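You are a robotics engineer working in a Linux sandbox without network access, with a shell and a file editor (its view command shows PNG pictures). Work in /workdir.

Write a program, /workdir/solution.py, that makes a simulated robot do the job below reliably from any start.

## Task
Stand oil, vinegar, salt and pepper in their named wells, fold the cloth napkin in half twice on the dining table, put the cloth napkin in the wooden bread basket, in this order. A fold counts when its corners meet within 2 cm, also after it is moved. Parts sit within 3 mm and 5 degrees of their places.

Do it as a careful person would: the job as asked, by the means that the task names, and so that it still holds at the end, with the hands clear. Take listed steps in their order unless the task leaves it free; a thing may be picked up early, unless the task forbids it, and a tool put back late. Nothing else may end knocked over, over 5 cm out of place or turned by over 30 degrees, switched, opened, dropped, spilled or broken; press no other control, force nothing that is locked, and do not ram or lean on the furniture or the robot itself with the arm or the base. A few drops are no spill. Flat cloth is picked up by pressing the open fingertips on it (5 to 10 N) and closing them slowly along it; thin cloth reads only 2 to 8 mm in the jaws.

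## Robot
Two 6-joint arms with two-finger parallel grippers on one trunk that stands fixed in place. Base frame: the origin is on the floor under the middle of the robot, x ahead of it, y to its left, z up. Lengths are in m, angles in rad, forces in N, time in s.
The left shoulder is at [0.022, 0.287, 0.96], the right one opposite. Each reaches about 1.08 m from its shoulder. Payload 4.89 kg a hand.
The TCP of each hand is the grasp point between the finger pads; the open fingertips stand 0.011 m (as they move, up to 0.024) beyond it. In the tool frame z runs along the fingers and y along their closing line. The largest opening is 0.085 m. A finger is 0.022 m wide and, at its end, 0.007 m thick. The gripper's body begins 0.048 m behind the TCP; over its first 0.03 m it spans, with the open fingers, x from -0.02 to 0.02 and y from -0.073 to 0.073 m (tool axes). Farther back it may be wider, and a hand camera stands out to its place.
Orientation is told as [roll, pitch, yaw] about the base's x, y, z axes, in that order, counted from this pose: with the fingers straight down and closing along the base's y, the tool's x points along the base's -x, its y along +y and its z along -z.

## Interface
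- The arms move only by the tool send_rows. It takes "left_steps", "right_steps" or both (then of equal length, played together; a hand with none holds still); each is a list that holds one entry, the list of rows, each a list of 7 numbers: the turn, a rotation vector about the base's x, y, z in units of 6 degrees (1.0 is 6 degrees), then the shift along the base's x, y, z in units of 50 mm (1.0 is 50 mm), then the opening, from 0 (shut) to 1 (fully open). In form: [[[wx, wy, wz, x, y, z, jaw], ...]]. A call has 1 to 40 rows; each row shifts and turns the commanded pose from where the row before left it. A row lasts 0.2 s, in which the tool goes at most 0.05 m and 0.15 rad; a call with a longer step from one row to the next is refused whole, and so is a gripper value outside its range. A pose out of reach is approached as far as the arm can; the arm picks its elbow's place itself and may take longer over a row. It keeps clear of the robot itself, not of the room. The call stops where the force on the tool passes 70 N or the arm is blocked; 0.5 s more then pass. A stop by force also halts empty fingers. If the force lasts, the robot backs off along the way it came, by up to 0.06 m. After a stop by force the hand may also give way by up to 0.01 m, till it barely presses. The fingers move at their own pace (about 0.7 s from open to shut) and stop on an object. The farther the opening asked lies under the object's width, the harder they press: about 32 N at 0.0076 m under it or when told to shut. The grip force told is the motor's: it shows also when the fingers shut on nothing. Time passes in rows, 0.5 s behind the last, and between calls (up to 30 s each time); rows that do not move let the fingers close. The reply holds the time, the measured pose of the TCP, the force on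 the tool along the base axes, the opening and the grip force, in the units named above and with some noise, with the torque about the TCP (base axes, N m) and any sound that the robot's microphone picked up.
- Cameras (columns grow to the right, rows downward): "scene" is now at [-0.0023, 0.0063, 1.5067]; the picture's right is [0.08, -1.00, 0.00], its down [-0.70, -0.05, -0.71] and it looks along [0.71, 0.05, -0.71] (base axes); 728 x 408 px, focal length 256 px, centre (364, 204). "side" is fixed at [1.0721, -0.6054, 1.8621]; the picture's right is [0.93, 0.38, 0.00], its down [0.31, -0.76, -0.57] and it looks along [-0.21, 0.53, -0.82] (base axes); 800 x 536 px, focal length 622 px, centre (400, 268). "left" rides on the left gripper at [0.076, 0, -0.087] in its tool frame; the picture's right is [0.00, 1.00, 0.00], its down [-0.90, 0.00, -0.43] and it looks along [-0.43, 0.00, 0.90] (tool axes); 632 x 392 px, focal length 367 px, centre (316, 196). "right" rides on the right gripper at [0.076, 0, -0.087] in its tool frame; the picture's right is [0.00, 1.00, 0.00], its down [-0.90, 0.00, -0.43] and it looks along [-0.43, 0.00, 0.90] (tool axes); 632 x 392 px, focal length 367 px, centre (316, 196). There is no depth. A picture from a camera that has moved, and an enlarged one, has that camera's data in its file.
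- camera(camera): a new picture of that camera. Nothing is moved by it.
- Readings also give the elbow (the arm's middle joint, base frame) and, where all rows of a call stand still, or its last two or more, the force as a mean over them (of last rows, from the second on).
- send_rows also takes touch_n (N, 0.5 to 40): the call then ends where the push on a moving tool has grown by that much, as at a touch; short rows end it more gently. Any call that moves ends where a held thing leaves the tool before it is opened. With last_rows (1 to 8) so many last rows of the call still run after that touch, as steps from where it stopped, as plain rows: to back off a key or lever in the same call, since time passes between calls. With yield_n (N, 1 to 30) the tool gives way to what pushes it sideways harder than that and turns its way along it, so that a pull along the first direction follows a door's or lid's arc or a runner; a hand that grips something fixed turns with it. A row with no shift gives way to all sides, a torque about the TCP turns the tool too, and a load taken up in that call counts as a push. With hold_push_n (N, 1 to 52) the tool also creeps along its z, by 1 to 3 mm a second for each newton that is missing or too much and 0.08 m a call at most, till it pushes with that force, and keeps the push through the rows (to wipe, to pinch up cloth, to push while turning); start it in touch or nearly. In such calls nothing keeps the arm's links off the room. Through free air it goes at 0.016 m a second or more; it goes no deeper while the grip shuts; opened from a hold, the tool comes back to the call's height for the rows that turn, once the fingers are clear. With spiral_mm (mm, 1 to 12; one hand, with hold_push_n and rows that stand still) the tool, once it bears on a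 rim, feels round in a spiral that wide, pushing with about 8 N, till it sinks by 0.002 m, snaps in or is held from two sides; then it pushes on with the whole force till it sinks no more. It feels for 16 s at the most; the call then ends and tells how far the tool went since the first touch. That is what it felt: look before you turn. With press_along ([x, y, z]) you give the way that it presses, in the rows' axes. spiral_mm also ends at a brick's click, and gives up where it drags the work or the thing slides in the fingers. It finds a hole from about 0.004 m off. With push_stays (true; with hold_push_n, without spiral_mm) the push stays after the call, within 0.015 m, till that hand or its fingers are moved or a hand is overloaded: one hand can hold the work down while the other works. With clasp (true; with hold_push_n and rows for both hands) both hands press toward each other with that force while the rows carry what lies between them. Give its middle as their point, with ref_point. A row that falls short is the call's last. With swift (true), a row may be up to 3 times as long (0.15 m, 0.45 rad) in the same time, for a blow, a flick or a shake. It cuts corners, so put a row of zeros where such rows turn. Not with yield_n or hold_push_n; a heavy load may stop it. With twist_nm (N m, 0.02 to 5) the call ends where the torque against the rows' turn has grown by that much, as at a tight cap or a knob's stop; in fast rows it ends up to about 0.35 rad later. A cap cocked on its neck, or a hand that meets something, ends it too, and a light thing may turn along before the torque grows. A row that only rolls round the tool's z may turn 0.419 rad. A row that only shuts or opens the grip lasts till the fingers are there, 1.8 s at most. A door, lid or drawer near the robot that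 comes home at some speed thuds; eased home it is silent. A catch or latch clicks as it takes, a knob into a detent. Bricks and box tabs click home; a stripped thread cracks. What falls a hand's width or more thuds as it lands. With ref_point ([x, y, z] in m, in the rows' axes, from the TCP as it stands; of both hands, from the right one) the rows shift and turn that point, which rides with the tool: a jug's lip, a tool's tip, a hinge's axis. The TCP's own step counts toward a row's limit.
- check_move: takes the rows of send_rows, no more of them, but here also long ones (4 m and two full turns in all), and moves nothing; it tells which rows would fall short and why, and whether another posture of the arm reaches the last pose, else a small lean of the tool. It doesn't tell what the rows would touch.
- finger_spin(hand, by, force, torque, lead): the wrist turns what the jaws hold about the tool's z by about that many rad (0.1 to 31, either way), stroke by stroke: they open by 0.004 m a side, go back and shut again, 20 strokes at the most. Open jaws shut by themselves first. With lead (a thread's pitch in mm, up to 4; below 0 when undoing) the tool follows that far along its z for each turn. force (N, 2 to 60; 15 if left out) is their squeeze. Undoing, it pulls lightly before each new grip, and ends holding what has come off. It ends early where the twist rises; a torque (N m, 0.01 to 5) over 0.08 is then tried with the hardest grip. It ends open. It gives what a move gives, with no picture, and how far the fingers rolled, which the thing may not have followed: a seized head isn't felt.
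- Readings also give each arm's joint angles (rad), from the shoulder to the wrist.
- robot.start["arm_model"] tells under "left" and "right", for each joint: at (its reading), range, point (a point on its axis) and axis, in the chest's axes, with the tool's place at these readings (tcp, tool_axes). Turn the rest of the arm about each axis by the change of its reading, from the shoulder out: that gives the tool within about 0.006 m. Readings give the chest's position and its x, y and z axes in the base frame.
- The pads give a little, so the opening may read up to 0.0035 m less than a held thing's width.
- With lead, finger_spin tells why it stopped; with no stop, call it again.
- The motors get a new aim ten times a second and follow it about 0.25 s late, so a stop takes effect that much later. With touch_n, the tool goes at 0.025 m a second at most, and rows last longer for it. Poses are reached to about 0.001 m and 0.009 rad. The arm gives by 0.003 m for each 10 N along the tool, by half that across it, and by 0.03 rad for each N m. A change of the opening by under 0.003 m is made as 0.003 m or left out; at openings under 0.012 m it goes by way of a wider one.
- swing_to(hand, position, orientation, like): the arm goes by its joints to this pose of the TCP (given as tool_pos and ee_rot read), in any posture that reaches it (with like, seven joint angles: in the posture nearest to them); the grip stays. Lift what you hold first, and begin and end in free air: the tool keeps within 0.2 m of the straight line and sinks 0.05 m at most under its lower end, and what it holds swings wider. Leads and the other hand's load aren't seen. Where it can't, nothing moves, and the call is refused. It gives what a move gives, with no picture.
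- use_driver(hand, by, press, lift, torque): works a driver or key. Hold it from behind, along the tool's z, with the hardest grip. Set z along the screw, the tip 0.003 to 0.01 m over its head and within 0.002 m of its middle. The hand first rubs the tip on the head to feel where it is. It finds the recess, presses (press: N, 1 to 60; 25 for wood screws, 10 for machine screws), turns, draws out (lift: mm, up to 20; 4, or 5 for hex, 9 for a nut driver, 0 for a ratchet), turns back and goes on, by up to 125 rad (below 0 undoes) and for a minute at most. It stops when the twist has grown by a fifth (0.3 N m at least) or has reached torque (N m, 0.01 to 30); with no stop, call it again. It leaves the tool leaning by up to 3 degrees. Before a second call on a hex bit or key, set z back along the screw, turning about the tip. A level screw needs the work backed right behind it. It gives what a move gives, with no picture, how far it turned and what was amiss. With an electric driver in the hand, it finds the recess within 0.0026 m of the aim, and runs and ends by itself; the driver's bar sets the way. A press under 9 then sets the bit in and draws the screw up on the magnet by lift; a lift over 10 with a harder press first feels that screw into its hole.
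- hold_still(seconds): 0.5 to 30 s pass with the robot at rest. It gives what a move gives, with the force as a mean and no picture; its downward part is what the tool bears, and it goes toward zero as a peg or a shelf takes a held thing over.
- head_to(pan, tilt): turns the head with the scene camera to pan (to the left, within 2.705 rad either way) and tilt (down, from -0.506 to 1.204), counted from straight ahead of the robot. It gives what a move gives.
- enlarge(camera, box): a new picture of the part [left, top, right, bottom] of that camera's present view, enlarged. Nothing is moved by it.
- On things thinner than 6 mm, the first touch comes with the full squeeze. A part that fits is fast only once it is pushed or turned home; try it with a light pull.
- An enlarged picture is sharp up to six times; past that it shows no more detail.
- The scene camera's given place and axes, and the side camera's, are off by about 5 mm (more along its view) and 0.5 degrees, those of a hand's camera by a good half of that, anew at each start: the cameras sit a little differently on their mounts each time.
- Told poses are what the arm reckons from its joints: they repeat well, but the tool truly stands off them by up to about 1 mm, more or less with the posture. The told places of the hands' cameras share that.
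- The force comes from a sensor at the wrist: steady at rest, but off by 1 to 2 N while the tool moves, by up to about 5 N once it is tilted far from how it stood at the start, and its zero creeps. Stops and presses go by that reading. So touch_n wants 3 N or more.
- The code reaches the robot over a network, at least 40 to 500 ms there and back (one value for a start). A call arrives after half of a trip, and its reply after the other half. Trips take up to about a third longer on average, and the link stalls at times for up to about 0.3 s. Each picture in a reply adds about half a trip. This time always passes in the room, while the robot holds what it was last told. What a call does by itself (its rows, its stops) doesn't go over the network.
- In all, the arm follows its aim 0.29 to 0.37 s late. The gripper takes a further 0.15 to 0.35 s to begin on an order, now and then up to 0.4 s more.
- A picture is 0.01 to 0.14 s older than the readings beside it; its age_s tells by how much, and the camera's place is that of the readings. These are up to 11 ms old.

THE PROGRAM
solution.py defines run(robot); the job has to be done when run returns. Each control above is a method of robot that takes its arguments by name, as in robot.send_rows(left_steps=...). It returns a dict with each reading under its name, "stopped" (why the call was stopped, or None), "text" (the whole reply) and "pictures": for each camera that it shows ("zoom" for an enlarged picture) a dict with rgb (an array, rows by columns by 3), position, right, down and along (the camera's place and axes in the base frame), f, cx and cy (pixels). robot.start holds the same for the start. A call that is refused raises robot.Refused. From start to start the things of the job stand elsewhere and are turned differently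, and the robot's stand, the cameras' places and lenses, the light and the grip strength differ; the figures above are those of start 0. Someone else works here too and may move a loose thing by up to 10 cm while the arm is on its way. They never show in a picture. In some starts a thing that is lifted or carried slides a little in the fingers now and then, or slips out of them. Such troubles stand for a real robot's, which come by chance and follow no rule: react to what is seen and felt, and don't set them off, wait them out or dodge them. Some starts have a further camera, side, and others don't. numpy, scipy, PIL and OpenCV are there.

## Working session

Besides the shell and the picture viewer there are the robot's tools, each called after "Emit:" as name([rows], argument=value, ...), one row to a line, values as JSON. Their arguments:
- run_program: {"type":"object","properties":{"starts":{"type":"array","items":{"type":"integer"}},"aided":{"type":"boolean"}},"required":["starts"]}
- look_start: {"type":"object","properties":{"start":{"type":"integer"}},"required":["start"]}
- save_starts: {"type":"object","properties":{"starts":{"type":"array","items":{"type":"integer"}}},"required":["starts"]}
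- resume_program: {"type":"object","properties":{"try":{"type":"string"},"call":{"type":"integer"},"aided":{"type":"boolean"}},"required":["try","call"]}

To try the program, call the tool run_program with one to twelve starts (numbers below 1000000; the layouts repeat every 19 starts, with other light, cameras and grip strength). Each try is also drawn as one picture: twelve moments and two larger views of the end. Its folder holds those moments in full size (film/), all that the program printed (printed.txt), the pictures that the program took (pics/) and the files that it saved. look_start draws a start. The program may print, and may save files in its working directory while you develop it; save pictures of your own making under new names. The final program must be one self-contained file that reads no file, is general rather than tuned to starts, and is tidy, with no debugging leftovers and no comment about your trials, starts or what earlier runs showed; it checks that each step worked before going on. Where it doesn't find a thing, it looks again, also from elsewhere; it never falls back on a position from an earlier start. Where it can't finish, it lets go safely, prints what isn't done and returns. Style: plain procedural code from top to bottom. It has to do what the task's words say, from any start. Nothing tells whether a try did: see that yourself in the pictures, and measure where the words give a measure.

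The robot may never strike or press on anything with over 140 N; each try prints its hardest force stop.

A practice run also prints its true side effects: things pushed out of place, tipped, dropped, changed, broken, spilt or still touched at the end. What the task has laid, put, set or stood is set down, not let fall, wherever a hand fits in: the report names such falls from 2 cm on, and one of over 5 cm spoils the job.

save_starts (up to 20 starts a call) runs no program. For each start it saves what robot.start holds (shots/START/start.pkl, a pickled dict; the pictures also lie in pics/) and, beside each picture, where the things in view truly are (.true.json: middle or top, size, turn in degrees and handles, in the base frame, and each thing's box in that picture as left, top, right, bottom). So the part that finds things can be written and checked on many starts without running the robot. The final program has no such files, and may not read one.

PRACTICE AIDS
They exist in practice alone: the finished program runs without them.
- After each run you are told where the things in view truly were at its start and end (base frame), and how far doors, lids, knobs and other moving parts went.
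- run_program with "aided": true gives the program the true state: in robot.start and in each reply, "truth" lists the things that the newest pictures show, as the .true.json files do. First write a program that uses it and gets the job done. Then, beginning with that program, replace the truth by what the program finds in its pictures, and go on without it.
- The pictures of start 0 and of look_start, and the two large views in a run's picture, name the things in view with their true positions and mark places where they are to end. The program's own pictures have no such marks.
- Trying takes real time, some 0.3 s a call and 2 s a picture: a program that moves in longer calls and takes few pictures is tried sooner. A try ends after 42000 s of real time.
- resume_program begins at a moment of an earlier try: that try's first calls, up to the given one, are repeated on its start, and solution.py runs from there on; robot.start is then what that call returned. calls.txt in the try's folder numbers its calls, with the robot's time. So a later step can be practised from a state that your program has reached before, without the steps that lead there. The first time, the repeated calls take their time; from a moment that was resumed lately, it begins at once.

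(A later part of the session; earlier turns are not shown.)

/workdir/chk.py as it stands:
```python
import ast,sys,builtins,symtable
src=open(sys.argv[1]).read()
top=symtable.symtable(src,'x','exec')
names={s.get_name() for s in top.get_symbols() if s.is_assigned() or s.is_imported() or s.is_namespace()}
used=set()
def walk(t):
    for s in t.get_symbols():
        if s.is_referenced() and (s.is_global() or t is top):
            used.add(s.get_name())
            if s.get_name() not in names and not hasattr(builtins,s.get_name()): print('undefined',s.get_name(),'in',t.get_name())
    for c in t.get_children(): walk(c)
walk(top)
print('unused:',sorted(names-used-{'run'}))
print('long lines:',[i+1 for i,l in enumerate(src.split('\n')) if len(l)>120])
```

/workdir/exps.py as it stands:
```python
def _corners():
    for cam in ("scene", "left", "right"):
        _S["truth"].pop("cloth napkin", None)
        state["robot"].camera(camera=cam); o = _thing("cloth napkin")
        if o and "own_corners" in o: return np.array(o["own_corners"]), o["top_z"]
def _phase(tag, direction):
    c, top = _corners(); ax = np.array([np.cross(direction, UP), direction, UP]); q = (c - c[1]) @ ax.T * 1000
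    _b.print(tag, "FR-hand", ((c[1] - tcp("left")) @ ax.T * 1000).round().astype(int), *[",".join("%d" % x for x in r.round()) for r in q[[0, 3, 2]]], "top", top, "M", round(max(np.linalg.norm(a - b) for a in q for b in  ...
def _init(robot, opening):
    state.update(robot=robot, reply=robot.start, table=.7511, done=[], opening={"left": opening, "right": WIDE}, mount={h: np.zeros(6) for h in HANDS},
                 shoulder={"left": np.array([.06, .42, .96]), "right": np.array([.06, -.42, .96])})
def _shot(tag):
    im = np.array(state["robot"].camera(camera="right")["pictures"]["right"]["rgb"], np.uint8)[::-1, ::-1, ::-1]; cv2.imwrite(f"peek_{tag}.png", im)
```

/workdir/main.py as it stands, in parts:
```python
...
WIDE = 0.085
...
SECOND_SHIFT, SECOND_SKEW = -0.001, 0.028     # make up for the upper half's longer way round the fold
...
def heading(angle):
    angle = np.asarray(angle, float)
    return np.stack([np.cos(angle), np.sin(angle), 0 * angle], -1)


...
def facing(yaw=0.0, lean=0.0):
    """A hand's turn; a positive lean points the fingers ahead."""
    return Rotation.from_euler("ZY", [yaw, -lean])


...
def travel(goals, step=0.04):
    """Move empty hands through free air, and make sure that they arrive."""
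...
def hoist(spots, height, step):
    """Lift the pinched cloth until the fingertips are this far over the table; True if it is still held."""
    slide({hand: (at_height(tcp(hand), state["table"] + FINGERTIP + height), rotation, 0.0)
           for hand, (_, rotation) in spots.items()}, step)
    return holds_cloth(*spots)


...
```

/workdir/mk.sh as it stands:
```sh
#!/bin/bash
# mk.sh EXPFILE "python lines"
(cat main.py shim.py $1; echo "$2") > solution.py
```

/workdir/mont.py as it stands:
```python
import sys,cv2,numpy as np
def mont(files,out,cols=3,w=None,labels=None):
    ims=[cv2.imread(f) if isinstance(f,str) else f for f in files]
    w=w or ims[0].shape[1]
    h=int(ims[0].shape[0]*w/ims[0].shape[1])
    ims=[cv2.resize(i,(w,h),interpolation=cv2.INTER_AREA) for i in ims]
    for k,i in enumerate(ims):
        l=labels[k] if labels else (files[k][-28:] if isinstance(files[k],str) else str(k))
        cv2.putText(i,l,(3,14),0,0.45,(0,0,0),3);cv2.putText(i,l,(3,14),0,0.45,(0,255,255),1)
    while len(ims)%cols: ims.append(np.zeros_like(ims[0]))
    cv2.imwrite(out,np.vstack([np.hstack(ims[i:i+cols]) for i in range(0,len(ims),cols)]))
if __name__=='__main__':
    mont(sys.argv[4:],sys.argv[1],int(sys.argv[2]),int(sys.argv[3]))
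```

Emit:
resume_program(try="037_start710", call=49, aided=true)

```text
start 710: the program ran to its end; ended at 122 s after 19 calls; force stops 0; side effects: napkin is still touched; picture: runs/038_start710/film.png
truly, at the start (base frame, m): oil cruet middle [0.925, -0.285, 0.816], turned 0.0 degrees; vinegar cruet middle [0.85, -0.195, 0.816], turned 0.0 degrees; salt cellar middle [0.925, -0.195, 0.803], turned 0.0 degrees; pepper pot middle [0.85, -0.285, 0.803], turned 0.0 degrees; cloth napkin middle [0.821, 0.051, 0.751], its own corners [[0.686, -0.125, 0.751], [0.985, -0.085, 0.751], [0.952, 0.217, 0.751], [0.651, 0.177, 0.751]], 100% lying open; dining table top [1.0, 0.05, 0.75], turned 0.0 degrees; wooden bread basket top [0.778, 0.388, 0.754], turned -64.0 degrees; cruet stand middle [0.72, -0.24, 0.779], turned -90.0 degrees; cruet board middle [0.8, -0.24, 0.758], turned -90.0 degrees; wooden bread basket middle [0.778, 0.388, 0.77], turned -64.0 degrees
truly, at the end (base frame, m): oil cruet middle [0.925, -0.285, 0.816], turned 0.0 degrees; vinegar cruet middle [0.85, -0.195, 0.816], turned 0.0 degrees; salt cellar middle [0.925, -0.195, 0.803], turned 0.0 degrees; pepper pot middle [0.85, -0.285, 0.803], turned 0.0 degrees; cloth napkin middle [0.749, 0.067, 0.758], its own corners [[0.836, -0.007, 0.751], [0.792, -0.014, 0.754], [0.827, 0.003, 0.751], [0.824, 0.003, 0.751]], 24% lying open; dining table top [1.0, 0.05, 0.75], turned 0.0 degrees; wooden bread basket top [0.778, 0.388, 0.754], turned -64.0 degrees; cruet stand middle [0.72, -0.24, 0.779], turned -90.0 degrees; cruet board middle [0.8, -0.24, 0.758], turned -90.0 degrees; wooden bread basket middle [0.778, 0.388, 0.77], turned -64.0 degrees; green mailer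 right front ear middle [0.824, 0.19, 0.421], turned to -0.0 degrees (shut 90.0, open 0.0); green mailer front wall middle [0.823, 0.305, 0.421], turned to 0.0 degrees (shut 90.0, open 0.0); maple fudge box middle [0.822, -0.115, 0.444], turned -90.0 degrees
truly, parts that move: green mailer right front ear turns from 90 (shut) to 0 (open) degrees: -0 at the start, -0 to -0 on the way, -0 at the end; green mailer front wall turns from 90 (shut) to 0 (open) degrees: 0 at the start, 0 to 0 on the way, 0 at the end; green mailer left front ear turns from 90 (shut) to 0 (open) degrees: -0 at the start, -0 to -0 on the way, -0 at the end
hang FR-hand [  18  -14 -158] 51,8,-3 46,18,9 48,19,6 top 0.93 M 52
.24 FR-hand [  23  -29 -155] 49,16,-3 43,23,7 46,24,5 top 0.927 M 52
0.18 FR-hand [  32  -53 -128] 44,5,0 32,14,0 35,16,0 top 0.877 M 44
0.12 FR-hand [  31 -113  -81] 45,5,-3 32,14,-3 35,16,-3 top 0.832 M 45
0.06 FR-hand [  26 -144  -34] 46,2,-3 34,13,-3 37,13,-3 top 0.787 M 46
0 FR-hand [  26 -145  -31] 46,2,-3 35,13,-3 38,13,-3 top 0.785 M 46
```

```bash
cd /workdir; python3 mont.py my/a.png 3 632 runs/038_start710/peek_*.png
```

```text
(no output)
```

View /workdir/my/a.png

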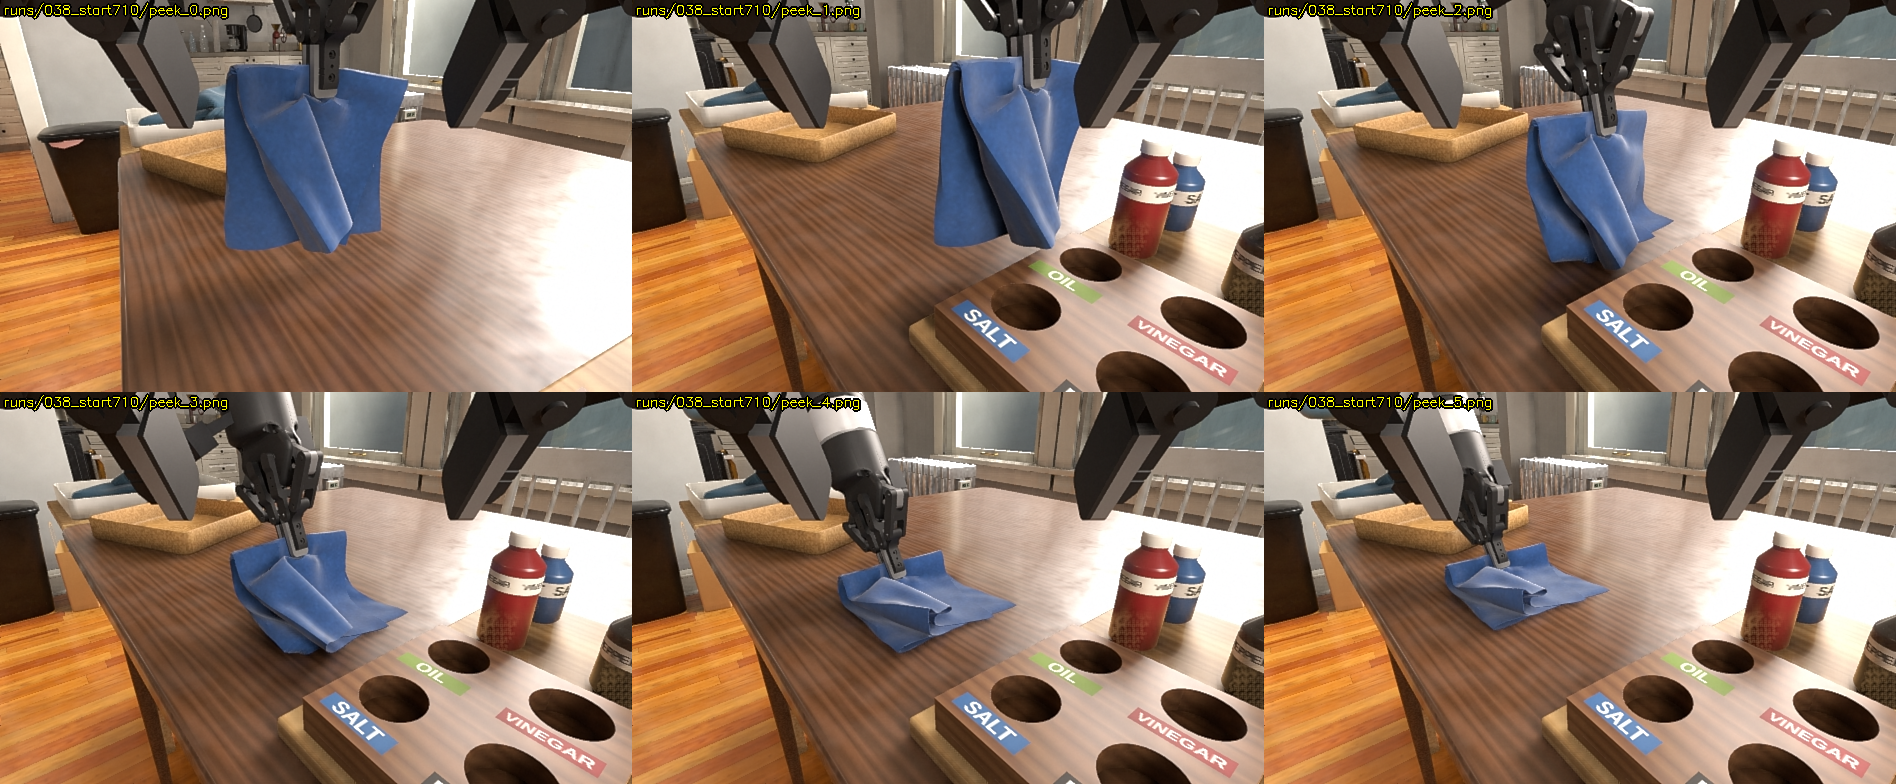

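```bash
cd /workdir && cat > v2.py <<'E'
def _run(robot):
    _init(robot, 0.0); yaw = .1124; left = heading(yaw + np.pi / 2); rotation = facing(yaw + SECOND_SKEW)
    travel({"right": (np.array([.60, -.20, .91]), facing(1.0, .65), WIDE)})
    _shot("0")
    for k, h in enumerate((.025, .05, .07, .09, .11, .125, .14, .158)):
        hoist({"left": (None, rotation)}, h, .02); _shot(str(k + 1))
    _phase("hang", left)
E
cat exps.py v2.py > e.py; ./mk.sh e.py ""
```

```text
(no output)
```

Emit:
resume_program(try="037_start710", call=48, aided=true)

```text
start 710: the program ran to its end; ended at 116 s after 19 calls; force stops 0; side effects: napkin is still touched; picture: runs/039_start710/film.png
truly, at the start (base frame, m): oil cruet middle [0.925, -0.285, 0.816], turned 0.0 degrees; vinegar cruet middle [0.85, -0.195, 0.816], turned 0.0 degrees; salt cellar middle [0.925, -0.195, 0.803], turned 0.0 degrees; pepper pot middle [0.85, -0.285, 0.803], turned 0.0 degrees; cloth napkin middle [0.821, 0.051, 0.751], its own corners [[0.686, -0.125, 0.751], [0.985, -0.085, 0.751], [0.952, 0.217, 0.751], [0.651, 0.177, 0.751]], 100% lying open; dining table top [1.0, 0.05, 0.75], turned 0.0 degrees; wooden bread basket top [0.778, 0.388, 0.754], turned -64.0 degrees; cruet stand middle [0.72, -0.24, 0.779], turned -90.0 degrees; cruet board middle [0.8, -0.24, 0.758], turned -90.0 degrees; wooden bread basket middle [0.778, 0.388, 0.77], turned -64.0 degrees
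truly, at the end (base frame, m): oil cruet middle [0.925, -0.285, 0.816], turned 0.0 degrees; vinegar cruet middle [0.85, -0.195, 0.816], turned 0.0 degrees; salt cellar middle [0.925, -0.195, 0.803], turned 0.0 degrees; pepper pot middle [0.85, -0.285, 0.803], turned 0.0 degrees; cloth napkin middle [0.756, 0.034, 0.859], its own corners [[0.828, 0.043, 0.772], [0.796, 0.03, 0.781], [0.826, 0.049, 0.783], [0.824, 0.047, 0.785]], 9% lying open; dining table top [1.0, 0.05, 0.75], turned 0.0 degrees; wooden bread basket top [0.778, 0.388, 0.754], turned -64.0 degrees; cruet stand middle [0.72, -0.24, 0.779], turned -90.0 degrees; cruet board middle [0.8, -0.24, 0.758], turned -90.0 degrees; wooden bread basket middle [0.778, 0.388, 0.77], turned -64.0 degrees
truly, parts that move: green mailer right front ear turns from 90 (shut) to 0 (open) degrees: -0 at the start, -0 to -0 on the way, -0 at the end; green mailer front wall turns from 90 (shut) to 0 (open) degrees: 0 at the start, 0 to 0 on the way, 0 at the end; green mailer left front ear turns from 90 (shut) to 0 (open) degrees: -0 at the start, -0 to -0 on the way, -0 at the end
hang FR-hand [  35  -10 -152] 33,9,-9 30,14,4 32,16,2 top 0.932 M 36
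```

```bash
cd /workdir && wc -l main.py && python3 chk.py main.py; ls runs | tail -20; python3 mont.py my/a.png 3 632 runs/039_start710/peek_*.png
```

```text
1153 main.py
unused: []
long lines: []
036_start1013
036_start1014
036_start1015
036_start1016
036_start1017
036_start1023
037_start705
037_start706
037_start707
037_start708
037_start710
037_start711
037_start712
037_start713
037_start714
037_start715
037_start716
037_start717
038_start710
039_start710
```

```bash
cd /workdir && sed -n 1,420p main.py
```

```text
"""Stand oil, vinegar, salt and pepper in their wells, fold the napkin in half twice and lay it in the basket.

Everything is found and measured with the two hand cameras. A hand's turn is counted from "fingers straight
down, closing along y"; the hand's own axes are then ahead, left and up. Lengths are in m, angles in rad.
"""
from itertools import chain, product

import cv2
import numpy as np
from scipy.optimize import least_squares
from scipy.spatial.transform import Rotation

UP = np.array([0.0, 0.0, 1.0])
HANDS = ("left", "right")

# The hands.
WIDE = 0.085
BOTTLE_OPENING, LYING_OPENING = 0.060, 0.052
OVER_AXIS = 0.007                             # the TCP over the axis of a lying bottle that it grips
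FINGERTIP = 0.0245                            # the shut fingertips stand this far beyond the TCP
CAMERA = np.array([-0.076, 0.0, 0.087])       # from the TCP, in the hand's axes
CLEAR_SIGHT = np.array([0.31, 0.0, -0.95])    # through the middle of the part of the picture that no finger hides

# The things.
USUAL_TABLE_HEIGHT = 0.75                     # only to aim the first looks; the height is then measured
BOTTLE_HEIGHT = {"oil": 0.099, "vinegar": 0.099, "salt": 0.074, "pepper": 0.074}
GRIP_HEIGHT = {"oil": 0.066, "vinegar": 0.066, "salt": 0.048, "pepper": 0.048}
BOTTLE_RADIUS, CAP_RADIUS, CAP_HEIGHT = 0.020, 0.0109, 0.0092
SHOULDER_DEPTH, LABEL_DEPTHS = 0.025, (0.0315, 0.0465)      # under a bottle's top
WELL_RADIUS, WELL_DEPTH, WELL_TO_LABEL = 0.021, 0.018, 0.032
STAND_HEIGHT, BOARD_HEIGHT = 0.026, 0.016
STAND_COLOUR = np.array([125, 94, 68])        # in white light; the labels' colours are judged against it
LABEL_HUE = {"oil": 1.43, "vinegar": -0.28, "salt": 3.7}    # the pepper's label is black
CLOTH_BLUENESS = 0.13
BASKET_HALF, BASKET_WALL, BASKET_HEIGHT, BASKET_FLOOR = 0.115, 0.008, 0.040, 0.004

# The cloth. The opening sets how much of it is drawn up between the fingers.
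FIRST_PINCH, SECOND_PINCH, CARRY_PINCH = 0.038, 0.065, 0.042
SECOND_SHIFT, SECOND_SKEW = -0.001, 0.028     # make up for the upper half's longer way round the fold

# Spots that a hand looks at, with its yaw, to search the part of the table that the arms can reach.
SEARCH = {"left": [((0.80, 0.15), 0.0), ((0.78, 0.35), 0.0), ((0.75, -0.03), -0.4), ((0.62, 0.20), 0.0)],
          "right": [((0.80, -0.25), 0.0), ((0.80, -0.30), 0.6), ((0.75, 0.00), 0.4), ((0.62, -0.25), 0.0)]}

state = {}


class Stuck(Exception):
    """A step could not be done."""


# ---------------------------------------------------------------- geometry

def unit(vector):
    return vector / np.linalg.norm(vector)


def level(vector):
    return np.asarray(vector) * [1, 1, 0]


def heading(angle):
    angle = np.asarray(angle, float)
    return np.stack([np.cos(angle), np.sin(angle), 0 * angle], -1)


def bearing(vector):
    return np.arctan2(vector[..., 1], vector[..., 0])


def ring(count):
    return heading(np.arange(count) * 2 * np.pi / count)


def at_height(point, z):
    return np.array([point[0], point[1], z])


def facing(yaw=0.0, lean=0.0):
    """A hand's turn; a positive lean points the fingers ahead."""
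    return Rotation.from_euler("ZY", [yaw, -lean])


def tilted(rotation, direction, tilt):
    """A hand's turn with the wrist tipped toward a level direction."""
    return Rotation.from_rotvec(np.cross(UP, direction) * tilt) * rotation


# ---------------------------------------------------------------- moving

def reading(hand, name):
    return state["reply"][f"{hand}_{name}"]


def tcp(hand):
    return np.array(reading(hand, "tool_pos"))


def turn(hand):
    return Rotation.from_euler("xyz", reading(hand, "ee_rot"))


def spare_reach(hand, place, rotation):
    """How much of the upper arm's and the forearm's length is left with the TCP in this pose."""
    x, y, z = np.moveaxis(place + rotation.apply(UP) * 0.242 - state["shoulder"][hand], -1, 0)
    return 0.813 - np.hypot(np.sqrt(np.maximum(x ** 2 + y ** 2 - 0.134 ** 2, 0.0)) - 0.1, z)


def within_reach(hand, place, rotation):
    while spare_reach(hand, place, rotation) < 0.002 and np.linalg.norm(level(place)) > 0.4:
        place = place - 0.002 * unit(level(place - state["shoulder"][hand]))
    return place


def follow(paths, **options):
    """Play a list of (place, turn, opening) for each hand, a row each. Returns why it stopped, or None."""
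    rows = {hand: [] for hand in paths}
    last = {hand: (tcp(hand), turn(hand)) for hand in paths}
    for poses in zip(*paths.values()):
        legs = {hand: (pose[0] - last[hand][0], (pose[1] * last[hand][1].inv()).as_rotvec())
                for hand, pose in zip(paths, poses)}
        cuts = 1 + int(max(max(np.linalg.norm(shift) / 0.045, np.linalg.norm(spin) / 0.14)
                           for shift, spin in legs.values()))
        for hand, pose in zip(paths, poses):
            shift, spin = legs[hand]
            row = [*spin / cuts / np.radians(6), *shift / cuts / 0.05, min(pose[2] / WIDE, 1.0)]
            rows[hand] += [[float(value) for value in row]] * cuts
            last[hand] = pose
            state["opening"][hand] = pose[2]
    for first in range(0, max(map(len, rows.values())), 40):
        steps = {f"{hand}_steps": [rows[hand][first:first + 40]] for hand in rows}
        state["reply"] = state["robot"].send_rows(**steps, **options)
        if state["reply"]["stopped"]:
            break
    return state["reply"]["stopped"]


def slide(goals, step=0.04, spin_step=0.12, **options):
    """Move each hand straight to its (place, turn, opening); None keeps the opening. Returns why it stopped."""
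    spins = {hand: (goal[1] * turn(hand).inv()).as_rotvec() for hand, goal in goals.items()}
    count = 1 + int(max(max(np.linalg.norm(goal[0] - tcp(hand)) / step, np.linalg.norm(spins[hand]) / spin_step)
                        for hand, goal in goals.items()))
    paths = {}
    for hand, (place, _, opening) in goals.items():
        opening = state["opening"][hand] if opening is None else opening
        paths[hand] = [(tcp(hand) + (place - tcp(hand)) * part, Rotation.from_rotvec(spins[hand] * part) * turn(hand),
                        opening) for part in np.arange(1, count + 1) / count]
    return follow(paths, **options)


def travel(goals, step=0.04):
    """Move empty hands through free air, and make sure that they arrive."""
    for _ in range(3):
        slide(goals, step)
        if all(np.linalg.norm(tcp(hand) - goal[0]) < 0.004 for hand, goal in goals.items()):
            return
    raise Stuck("a hand did not get where it was sent")


def set_opening(hand, opening):
    follow({hand: [(tcp(hand), turn(hand), opening)]})


def rise(*hands):
    """Take the hands up to where their fingers clear everything on the table."""
    z = state["table"] + 0.165
    goals = {hand: (within_reach(hand, at_height(tcp(hand), z), turn(hand)), turn(hand), None)
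             for hand in hands if tcp(hand)[2] < z - 0.02}
    if goals:
        travel(goals, step=0.03)


def park(*hands):
    rise(*hands)
    travel({hand: (at_height(state["shoulder"][hand] + [0.52, 0, 0], state["table"] + 0.3), facing(), WIDE)
            for hand in hands})


# ---------------------------------------------------------------- cameras

def view_of(picture, mount, opening):
    """A picture with the place that it was taken from; the fingers are blanked out."""
    rgb = np.array(picture["rgb"], np.float32)[..., :3]
    rows, columns = np.indices(rgb.shape[:2])
    low = (rows - picture["cy"]) / picture["f"]
    aside = abs(columns - picture["cx"]) / picture["f"]
    rgb[(low > 0.08 + 0.6 * opening) & (aside > opening * 4 - 0.03)] = np.nan
    axes = np.array([picture["right"], picture["down"], picture["along"]], float).T
    return {"rgb": rgb, "f": picture["f"], "centre": np.array([picture["cx"], picture["cy"]]) - 0.5,
            "position": np.array(picture["position"], float), "axes": Rotation.from_matrix(axes), "mount": mount}


def look(hand):
    picture = state["robot"].camera(camera=hand)["pictures"][hand]
    return view_of(picture, state["mount"][hand], reading(hand, "grip_width"))


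def look_at(hand, spot, distance, yaw=0.0, lean=0.0):
    rotation = facing(yaw, lean)
    place = spot - rotation.apply(CAMERA + CLEAR_SIGHT * distance)
    place[2] = max(place[2], state["table"] + 0.165)
    rise(hand)
    travel({hand: (within_reach(hand, place, rotation), rotation, WIDE)})
    return look(hand)


def searching(hand, z, likely=None):
    """Views from one place after another, each with the spot that it is aimed at: a likely one, then the table."""
    for yaw in (0.0, 1.0) if likely is not None else ():
        yield look_at(hand, likely, 0.3, yaw, 0.15), likely
    for spot, yaw in SEARCH[hand]:
        spot = at_height(spot, z)
        yield look_at(hand, spot, 0.5, yaw, 0.15), spot


def eye(view):
    """The camera's place and axes, corrected by how it sits on its mount."""
    return (view["position"] + view["axes"].apply(view["mount"][:3]),
            (view["axes"] * Rotation.from_rotvec(view["mount"][3:])).as_matrix())


def project(view, points):
    place, axes = eye(view)
    local = (points - place) @ axes
    return view["centre"] + view["f"] * local[..., :2] / np.maximum(local[..., 2:], 1e-3)


def on_plane(view, pixels, z):
    place, axes = eye(view)
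    rays = np.concatenate([(pixels - view["centre"]) / view["f"], np.ones_like(pixels[..., :1])], -1) @ axes.T
    return place + rays * (z - place[2]) / rays[..., 2:]


def colours(view, points):
    """The colours seen at a table (rows by columns) of points; NaN where they are out of sight."""
    pixels = project(view, points).astype(np.float32)
    return cv2.remap(view["rgb"], pixels[..., 0], pixels[..., 1], cv2.INTER_LINEAR, borderValue=(np.nan,) * 3)


def grid(centre, half, pitch, yaw=0.0):
    ticks = np.arange(-round(half / pitch), round(half / pitch) + 1) * pitch
    return centre + ticks[:, None, None] * heading(yaw) + ticks[None, :, None] * heading(yaw + np.pi / 2)


def peaks(points, score, least, most=6):
    """The points where the score is highest nearby, best first."""
    score = np.nan_to_num(score).astype(np.float32)
    best = (score == cv2.dilate(score, np.ones((15, 15), np.uint8))) & (score > least)
    return points[best][np.argsort(-score[best])[:most]]


def radial_edges(view, centres, radius, span, rising):
    """Where the brightness steps on each spoke of a circle, and on which spokes it does so clearly."""
    spokes = ring(len(centres))
    radii = radius + np.arange(-span, span, 0.0001)
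    light = colours(view, centres[:, None] + spokes[:, None] * radii[:, None])
    light = light.mean(-1) if rising else -light.min(-1)
    slope = np.nan_to_num(np.gradient(cv2.GaussianBlur(light, (0, 0), sigmaX=3.5, sigmaY=0.01), axis=1))
    where, strength = slope.argmax(1), slope.max(1)
    clear = (where > 0) & (where < len(radii) - 1) & (strength > max(0.3 * np.percentile(strength, 75), 0.2))
    return centres + spokes * radii[where, None], clear


def calibrate(hand, views, marks, measure):
    """Find how a camera sits on its mount from several views of marks on one level plane; returns the marks."""
    marks = np.array(marks)
    for _ in range(2):
        seen = [(view, index, measure(view, mark)) for view in views for index, mark in enumerate(marks)]
        seen = [(view, index, project(view, point)) for view, index, point in seen if point is not None]

        def unpack(values):
            return np.c_[values[7:].reshape(-1, 2), np.full(len(marks), values[6])]

        def misses(values):
            points = unpack(values)
            pixels = [project({**view, "mount": values[:6]}, points[index]) - pixel for view, index, pixel in seen]
            return np.r_[np.ravel(pixels) / 0.3, values[:3] / 0.003, values[3:6] / 0.005]

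        if len(seen) < 2.5 * len(marks):
            return None
        fit = least_squares(misses, np.r_[state["mount"][hand], marks[0, 2], marks[:, :2].ravel()],
                            x_scale=0.001, loss="soft_l1", f_scale=2)
        marks = unpack(fit.x)
        for view in views:
            view["mount"] = fit.x[:6]
    if np.median(abs(fit.fun)) > 3:
        return None
    state["mount"][hand] = fit.x[:6]
    return marks


# ---------------------------------------------------------------- seeing wells and bottles

def chroma(rgb):
    """Colours as complex numbers: the angle is the hue, and the length is zero for greys."""
    return rgb @ [2, -1 + 1.732j, -1 - 1.732j] * (1 / (rgb.sum(-1) + 1))


def tinted(rgb, name):
    """Where the colour is that of the named bottle."""
    red, green, blue = np.moveaxis(rgb + 8, -1, 0)
    if name == "oil":
        return (green > 1.02 * red) & (green > 1.25 * blue)
    if name == "vinegar":
        return (red > 1.4 * green) & (green - blue < 0.3 * (red - green))
    if name == "salt":
        return (blue > 1.35 * red) & (blue > 1.08 * green)
    return (rgb.max(-1) < 150) & (red < 1.7 * blue) & (blue <= 1.35 * red) & (abs(red / green - 1.07) < 0.26)


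def well_centre(view, guess):
    """The middle of the well's mouth near the guess, or None."""
    centre, radius = guess, WELL_RADIUS
    for span in (0.007, 0.002):
        edge, clear = radial_edges(view, np.tile(centre, (72, 1)), radius, span, rising=True)
        if clear.sum() < 40:
            return None
        fit = least_squares(lambda values: np.linalg.norm(edge[clear, :2] - values[:2], axis=1) - values[2],
                            [*centre[:2], radius], x_scale=0.001, loss="cauchy", f_scale=0.0003, gtol=None)
        centre, radius = at_height(fit.x, centre[2]), fit.x[2]
    return centre if (abs(fit.fun) < 0.0005).sum() > 52 and abs(radius - WELL_RADIUS) < 0.002 else None


def label_likeness(view, mouth):
    """For each name, how much of a strip beside the well looks like its label: its colour, lettered in white."""
    out, along = np.meshgrid(WELL_TO_LABEL + np.linspace(-0.0055, 0.0055, 8), np.linspace(-0.023, 0.023, 30))
    strips = ring(90)[:, None] * out.reshape(-1, 1) + np.cross(UP, ring(90))[:, None] * along.reshape(-1, 1)
    wood = colours(view, (mouth + ring(36) * (WELL_RADIUS + 0.0025))[None])[0]
    rgb = colours(view, mouth + strips) * STAND_COLOUR / np.nanmedian(wood, 0)
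    pale = abs(chroma(rgb)) < 0.2
    lettered = (pale & (rgb.min(-1) > 105)).mean(1) > 0.05
    tints = {name: (abs(chroma(rgb)) > 0.12) & (abs(np.angle(chroma(rgb) * np.exp(-1j * hue))) < 0.56)
             for name, hue in LABEL_HUE.items()}
    tints["pepper"] = pale & (rgb.max(-1) < 105)
    return {name: ((tint | pale).mean(1) * (tint.mean(1) > 0.2) * lettered).max() for name, tint in tints.items()}


def see_mouths(view, around, half):
    """The middles of the empty wells in view."""
    pitch = 0.0015
    points = grid(around, half, pitch)
    light = cv2.GaussianBlur(np.log(colours(view, points).mean(-1) + 10), (0, 0), 0.8)

    def beside(offset):
        return np.roll(light, tuple(-np.round(offset[:2] / pitch).astype(int)), (0, 1))

    steps = [beside(spoke * (WELL_RADIUS + 0.0025)) - beside(spoke * (WELL_RADIUS - 0.003)) for spoke in ring(24)]
    mouths = [well_centre(view, point) for point in peaks(points, np.sort(np.nan_to_num(steps), 0)[4], 0.12)]
    return [mouth for mouth in mouths if mouth is not None]


def see_wells(views, around, half):
    """The empty wells in these views, by the name on the label beside each."""
    found = [(share, name, mouth) for view in views for mouth in see_mouths(view, around, half)
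             for name, share in label_likeness(view, mouth).items() if share > 0.7]
    wells = {}
    for _, name, mouth in sorted(found, key=lambda entry: -entry[0]):
        if name not in wells and all(np.linalg.norm(mouth - other) > WELL_RADIUS for other in wells.values()):
            wells[name] = mouth
    return wells


def fit_cap(views, top):
    """The middle of a cap's top, from its outline (the lower rim on the camera's side, the upper beyond), or None."""
    for span in (0.005, 0.0025, 0.0015):
        outlines = []
        for view in views:
            near = ring(72) @ (eye(view)[0] - top) > 0
            edge, clear = radial_edges(view, top - UP * CAP_HEIGHT * near[:, None], CAP_RADIUS, span, rising=False)
            if clear.sum() < 24:
                return None
            outlines.append((view, project(view, edge[clear]), CAP_HEIGHT * near[clear, None]))

        def misses(middle):
            edge = np.concatenate([on_plane(view, pixels, middle[2] - drop) for view, pixels, drop in outlines])
            return np.linalg.norm(edge[:, :2] - middle[:2], axis=1) - CAP_RADIUS

        fit = least_squares(misses, top, bounds=(top - 0.04, top + 0.04), x_scale=0.001, loss="cauchy",
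                            f_scale=0.0003, gtol=None)
        top = fit.x
    return top if (abs(fit.fun) < 0.0007).sum() > 30 * len(views) else None


def shoulder_colours(view, tops, spread):
    """For each of the bottle tops, the colours along the side of its shoulder that faces the camera."""
    toward = bearing(eye(view)[0] - tops)[:, None]
    return colours(view, tops[:, None] + heading(toward + np.linspace(-spread, spread, 12)) * 0.0155 - UP * 0.019)


def bottle_likeness(view, name, tops):
    """For each of the points, how much it looks like the top of a white cap on the named bottle's shoulder."""
    cap, shoulder = colours(view, tops[:, None] + ring(8) * 0.007), shoulder_colours(view, tops, 1.7)
    contrast = np.nan_to_num(cap.min(-1)).min(1) - np.nan_to_num(shoulder.min(-1), nan=255).mean(1)
    return np.clip(contrast / 150, 0, None) * tinted(shoulder, name).mean(1)


def see_bottle(view, name, around, half):
    """The top of the named bottle, taken to be at the height of `around`, or None."""
    points = grid(around, half, 0.0025)
    likeness = bottle_likeness(view, name, points.reshape(-1, 3)).reshape(points.shape[:2])
    for guess in peaks(points, likeness, 0.15):
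        top = fit_cap([view], guess)
        if top is not None and abs(top[2] - around[2]) < 0.035 and bottle_likeness(view, name, top[None])[0] > 0.15:
            return on_plane(view, project(view, top), around[2])
    return None


def lying_likeness(view, name, tops, yaw):
    """For each of the points, how much it looks like the top of the named bottle, lying with its cap toward `yaw`.

    Every line along the bottle has to show the white cap, the tinted shoulder, the white label and the tinted body."""
    axis, side = heading([yaw, yaw + np.pi / 2])
    sight = eye(view)[0] - tops
    angles = np.arctan2(sight @ side, sight @ UP)[:, None, None] + np.linspace(-1.2, 1.2, 7)[:, None]
    spokes = np.cos(angles) * UP + np.sin(angles) * side
    depths = [0.0045, 0.018, *np.add.outer(LABEL_DEPTHS, [-0.003, 0.003]).ravel(), BOTTLE_HEIGHT[name] - 0.004]
    radii = np.interp(depths, [CAP_HEIGHT + 0.004, SHOULDER_DEPTH], [CAP_RADIUS, BOTTLE_RADIUS])
    rgb = np.array([colours(view, tops[:, None] - axis * depth + spokes * radius)
                    for depth, radius in zip(depths, radii)])
    cap, neck, shoulder, label_top, label_end, body, _ = np.log(rgb.min(-1) + 10)
```

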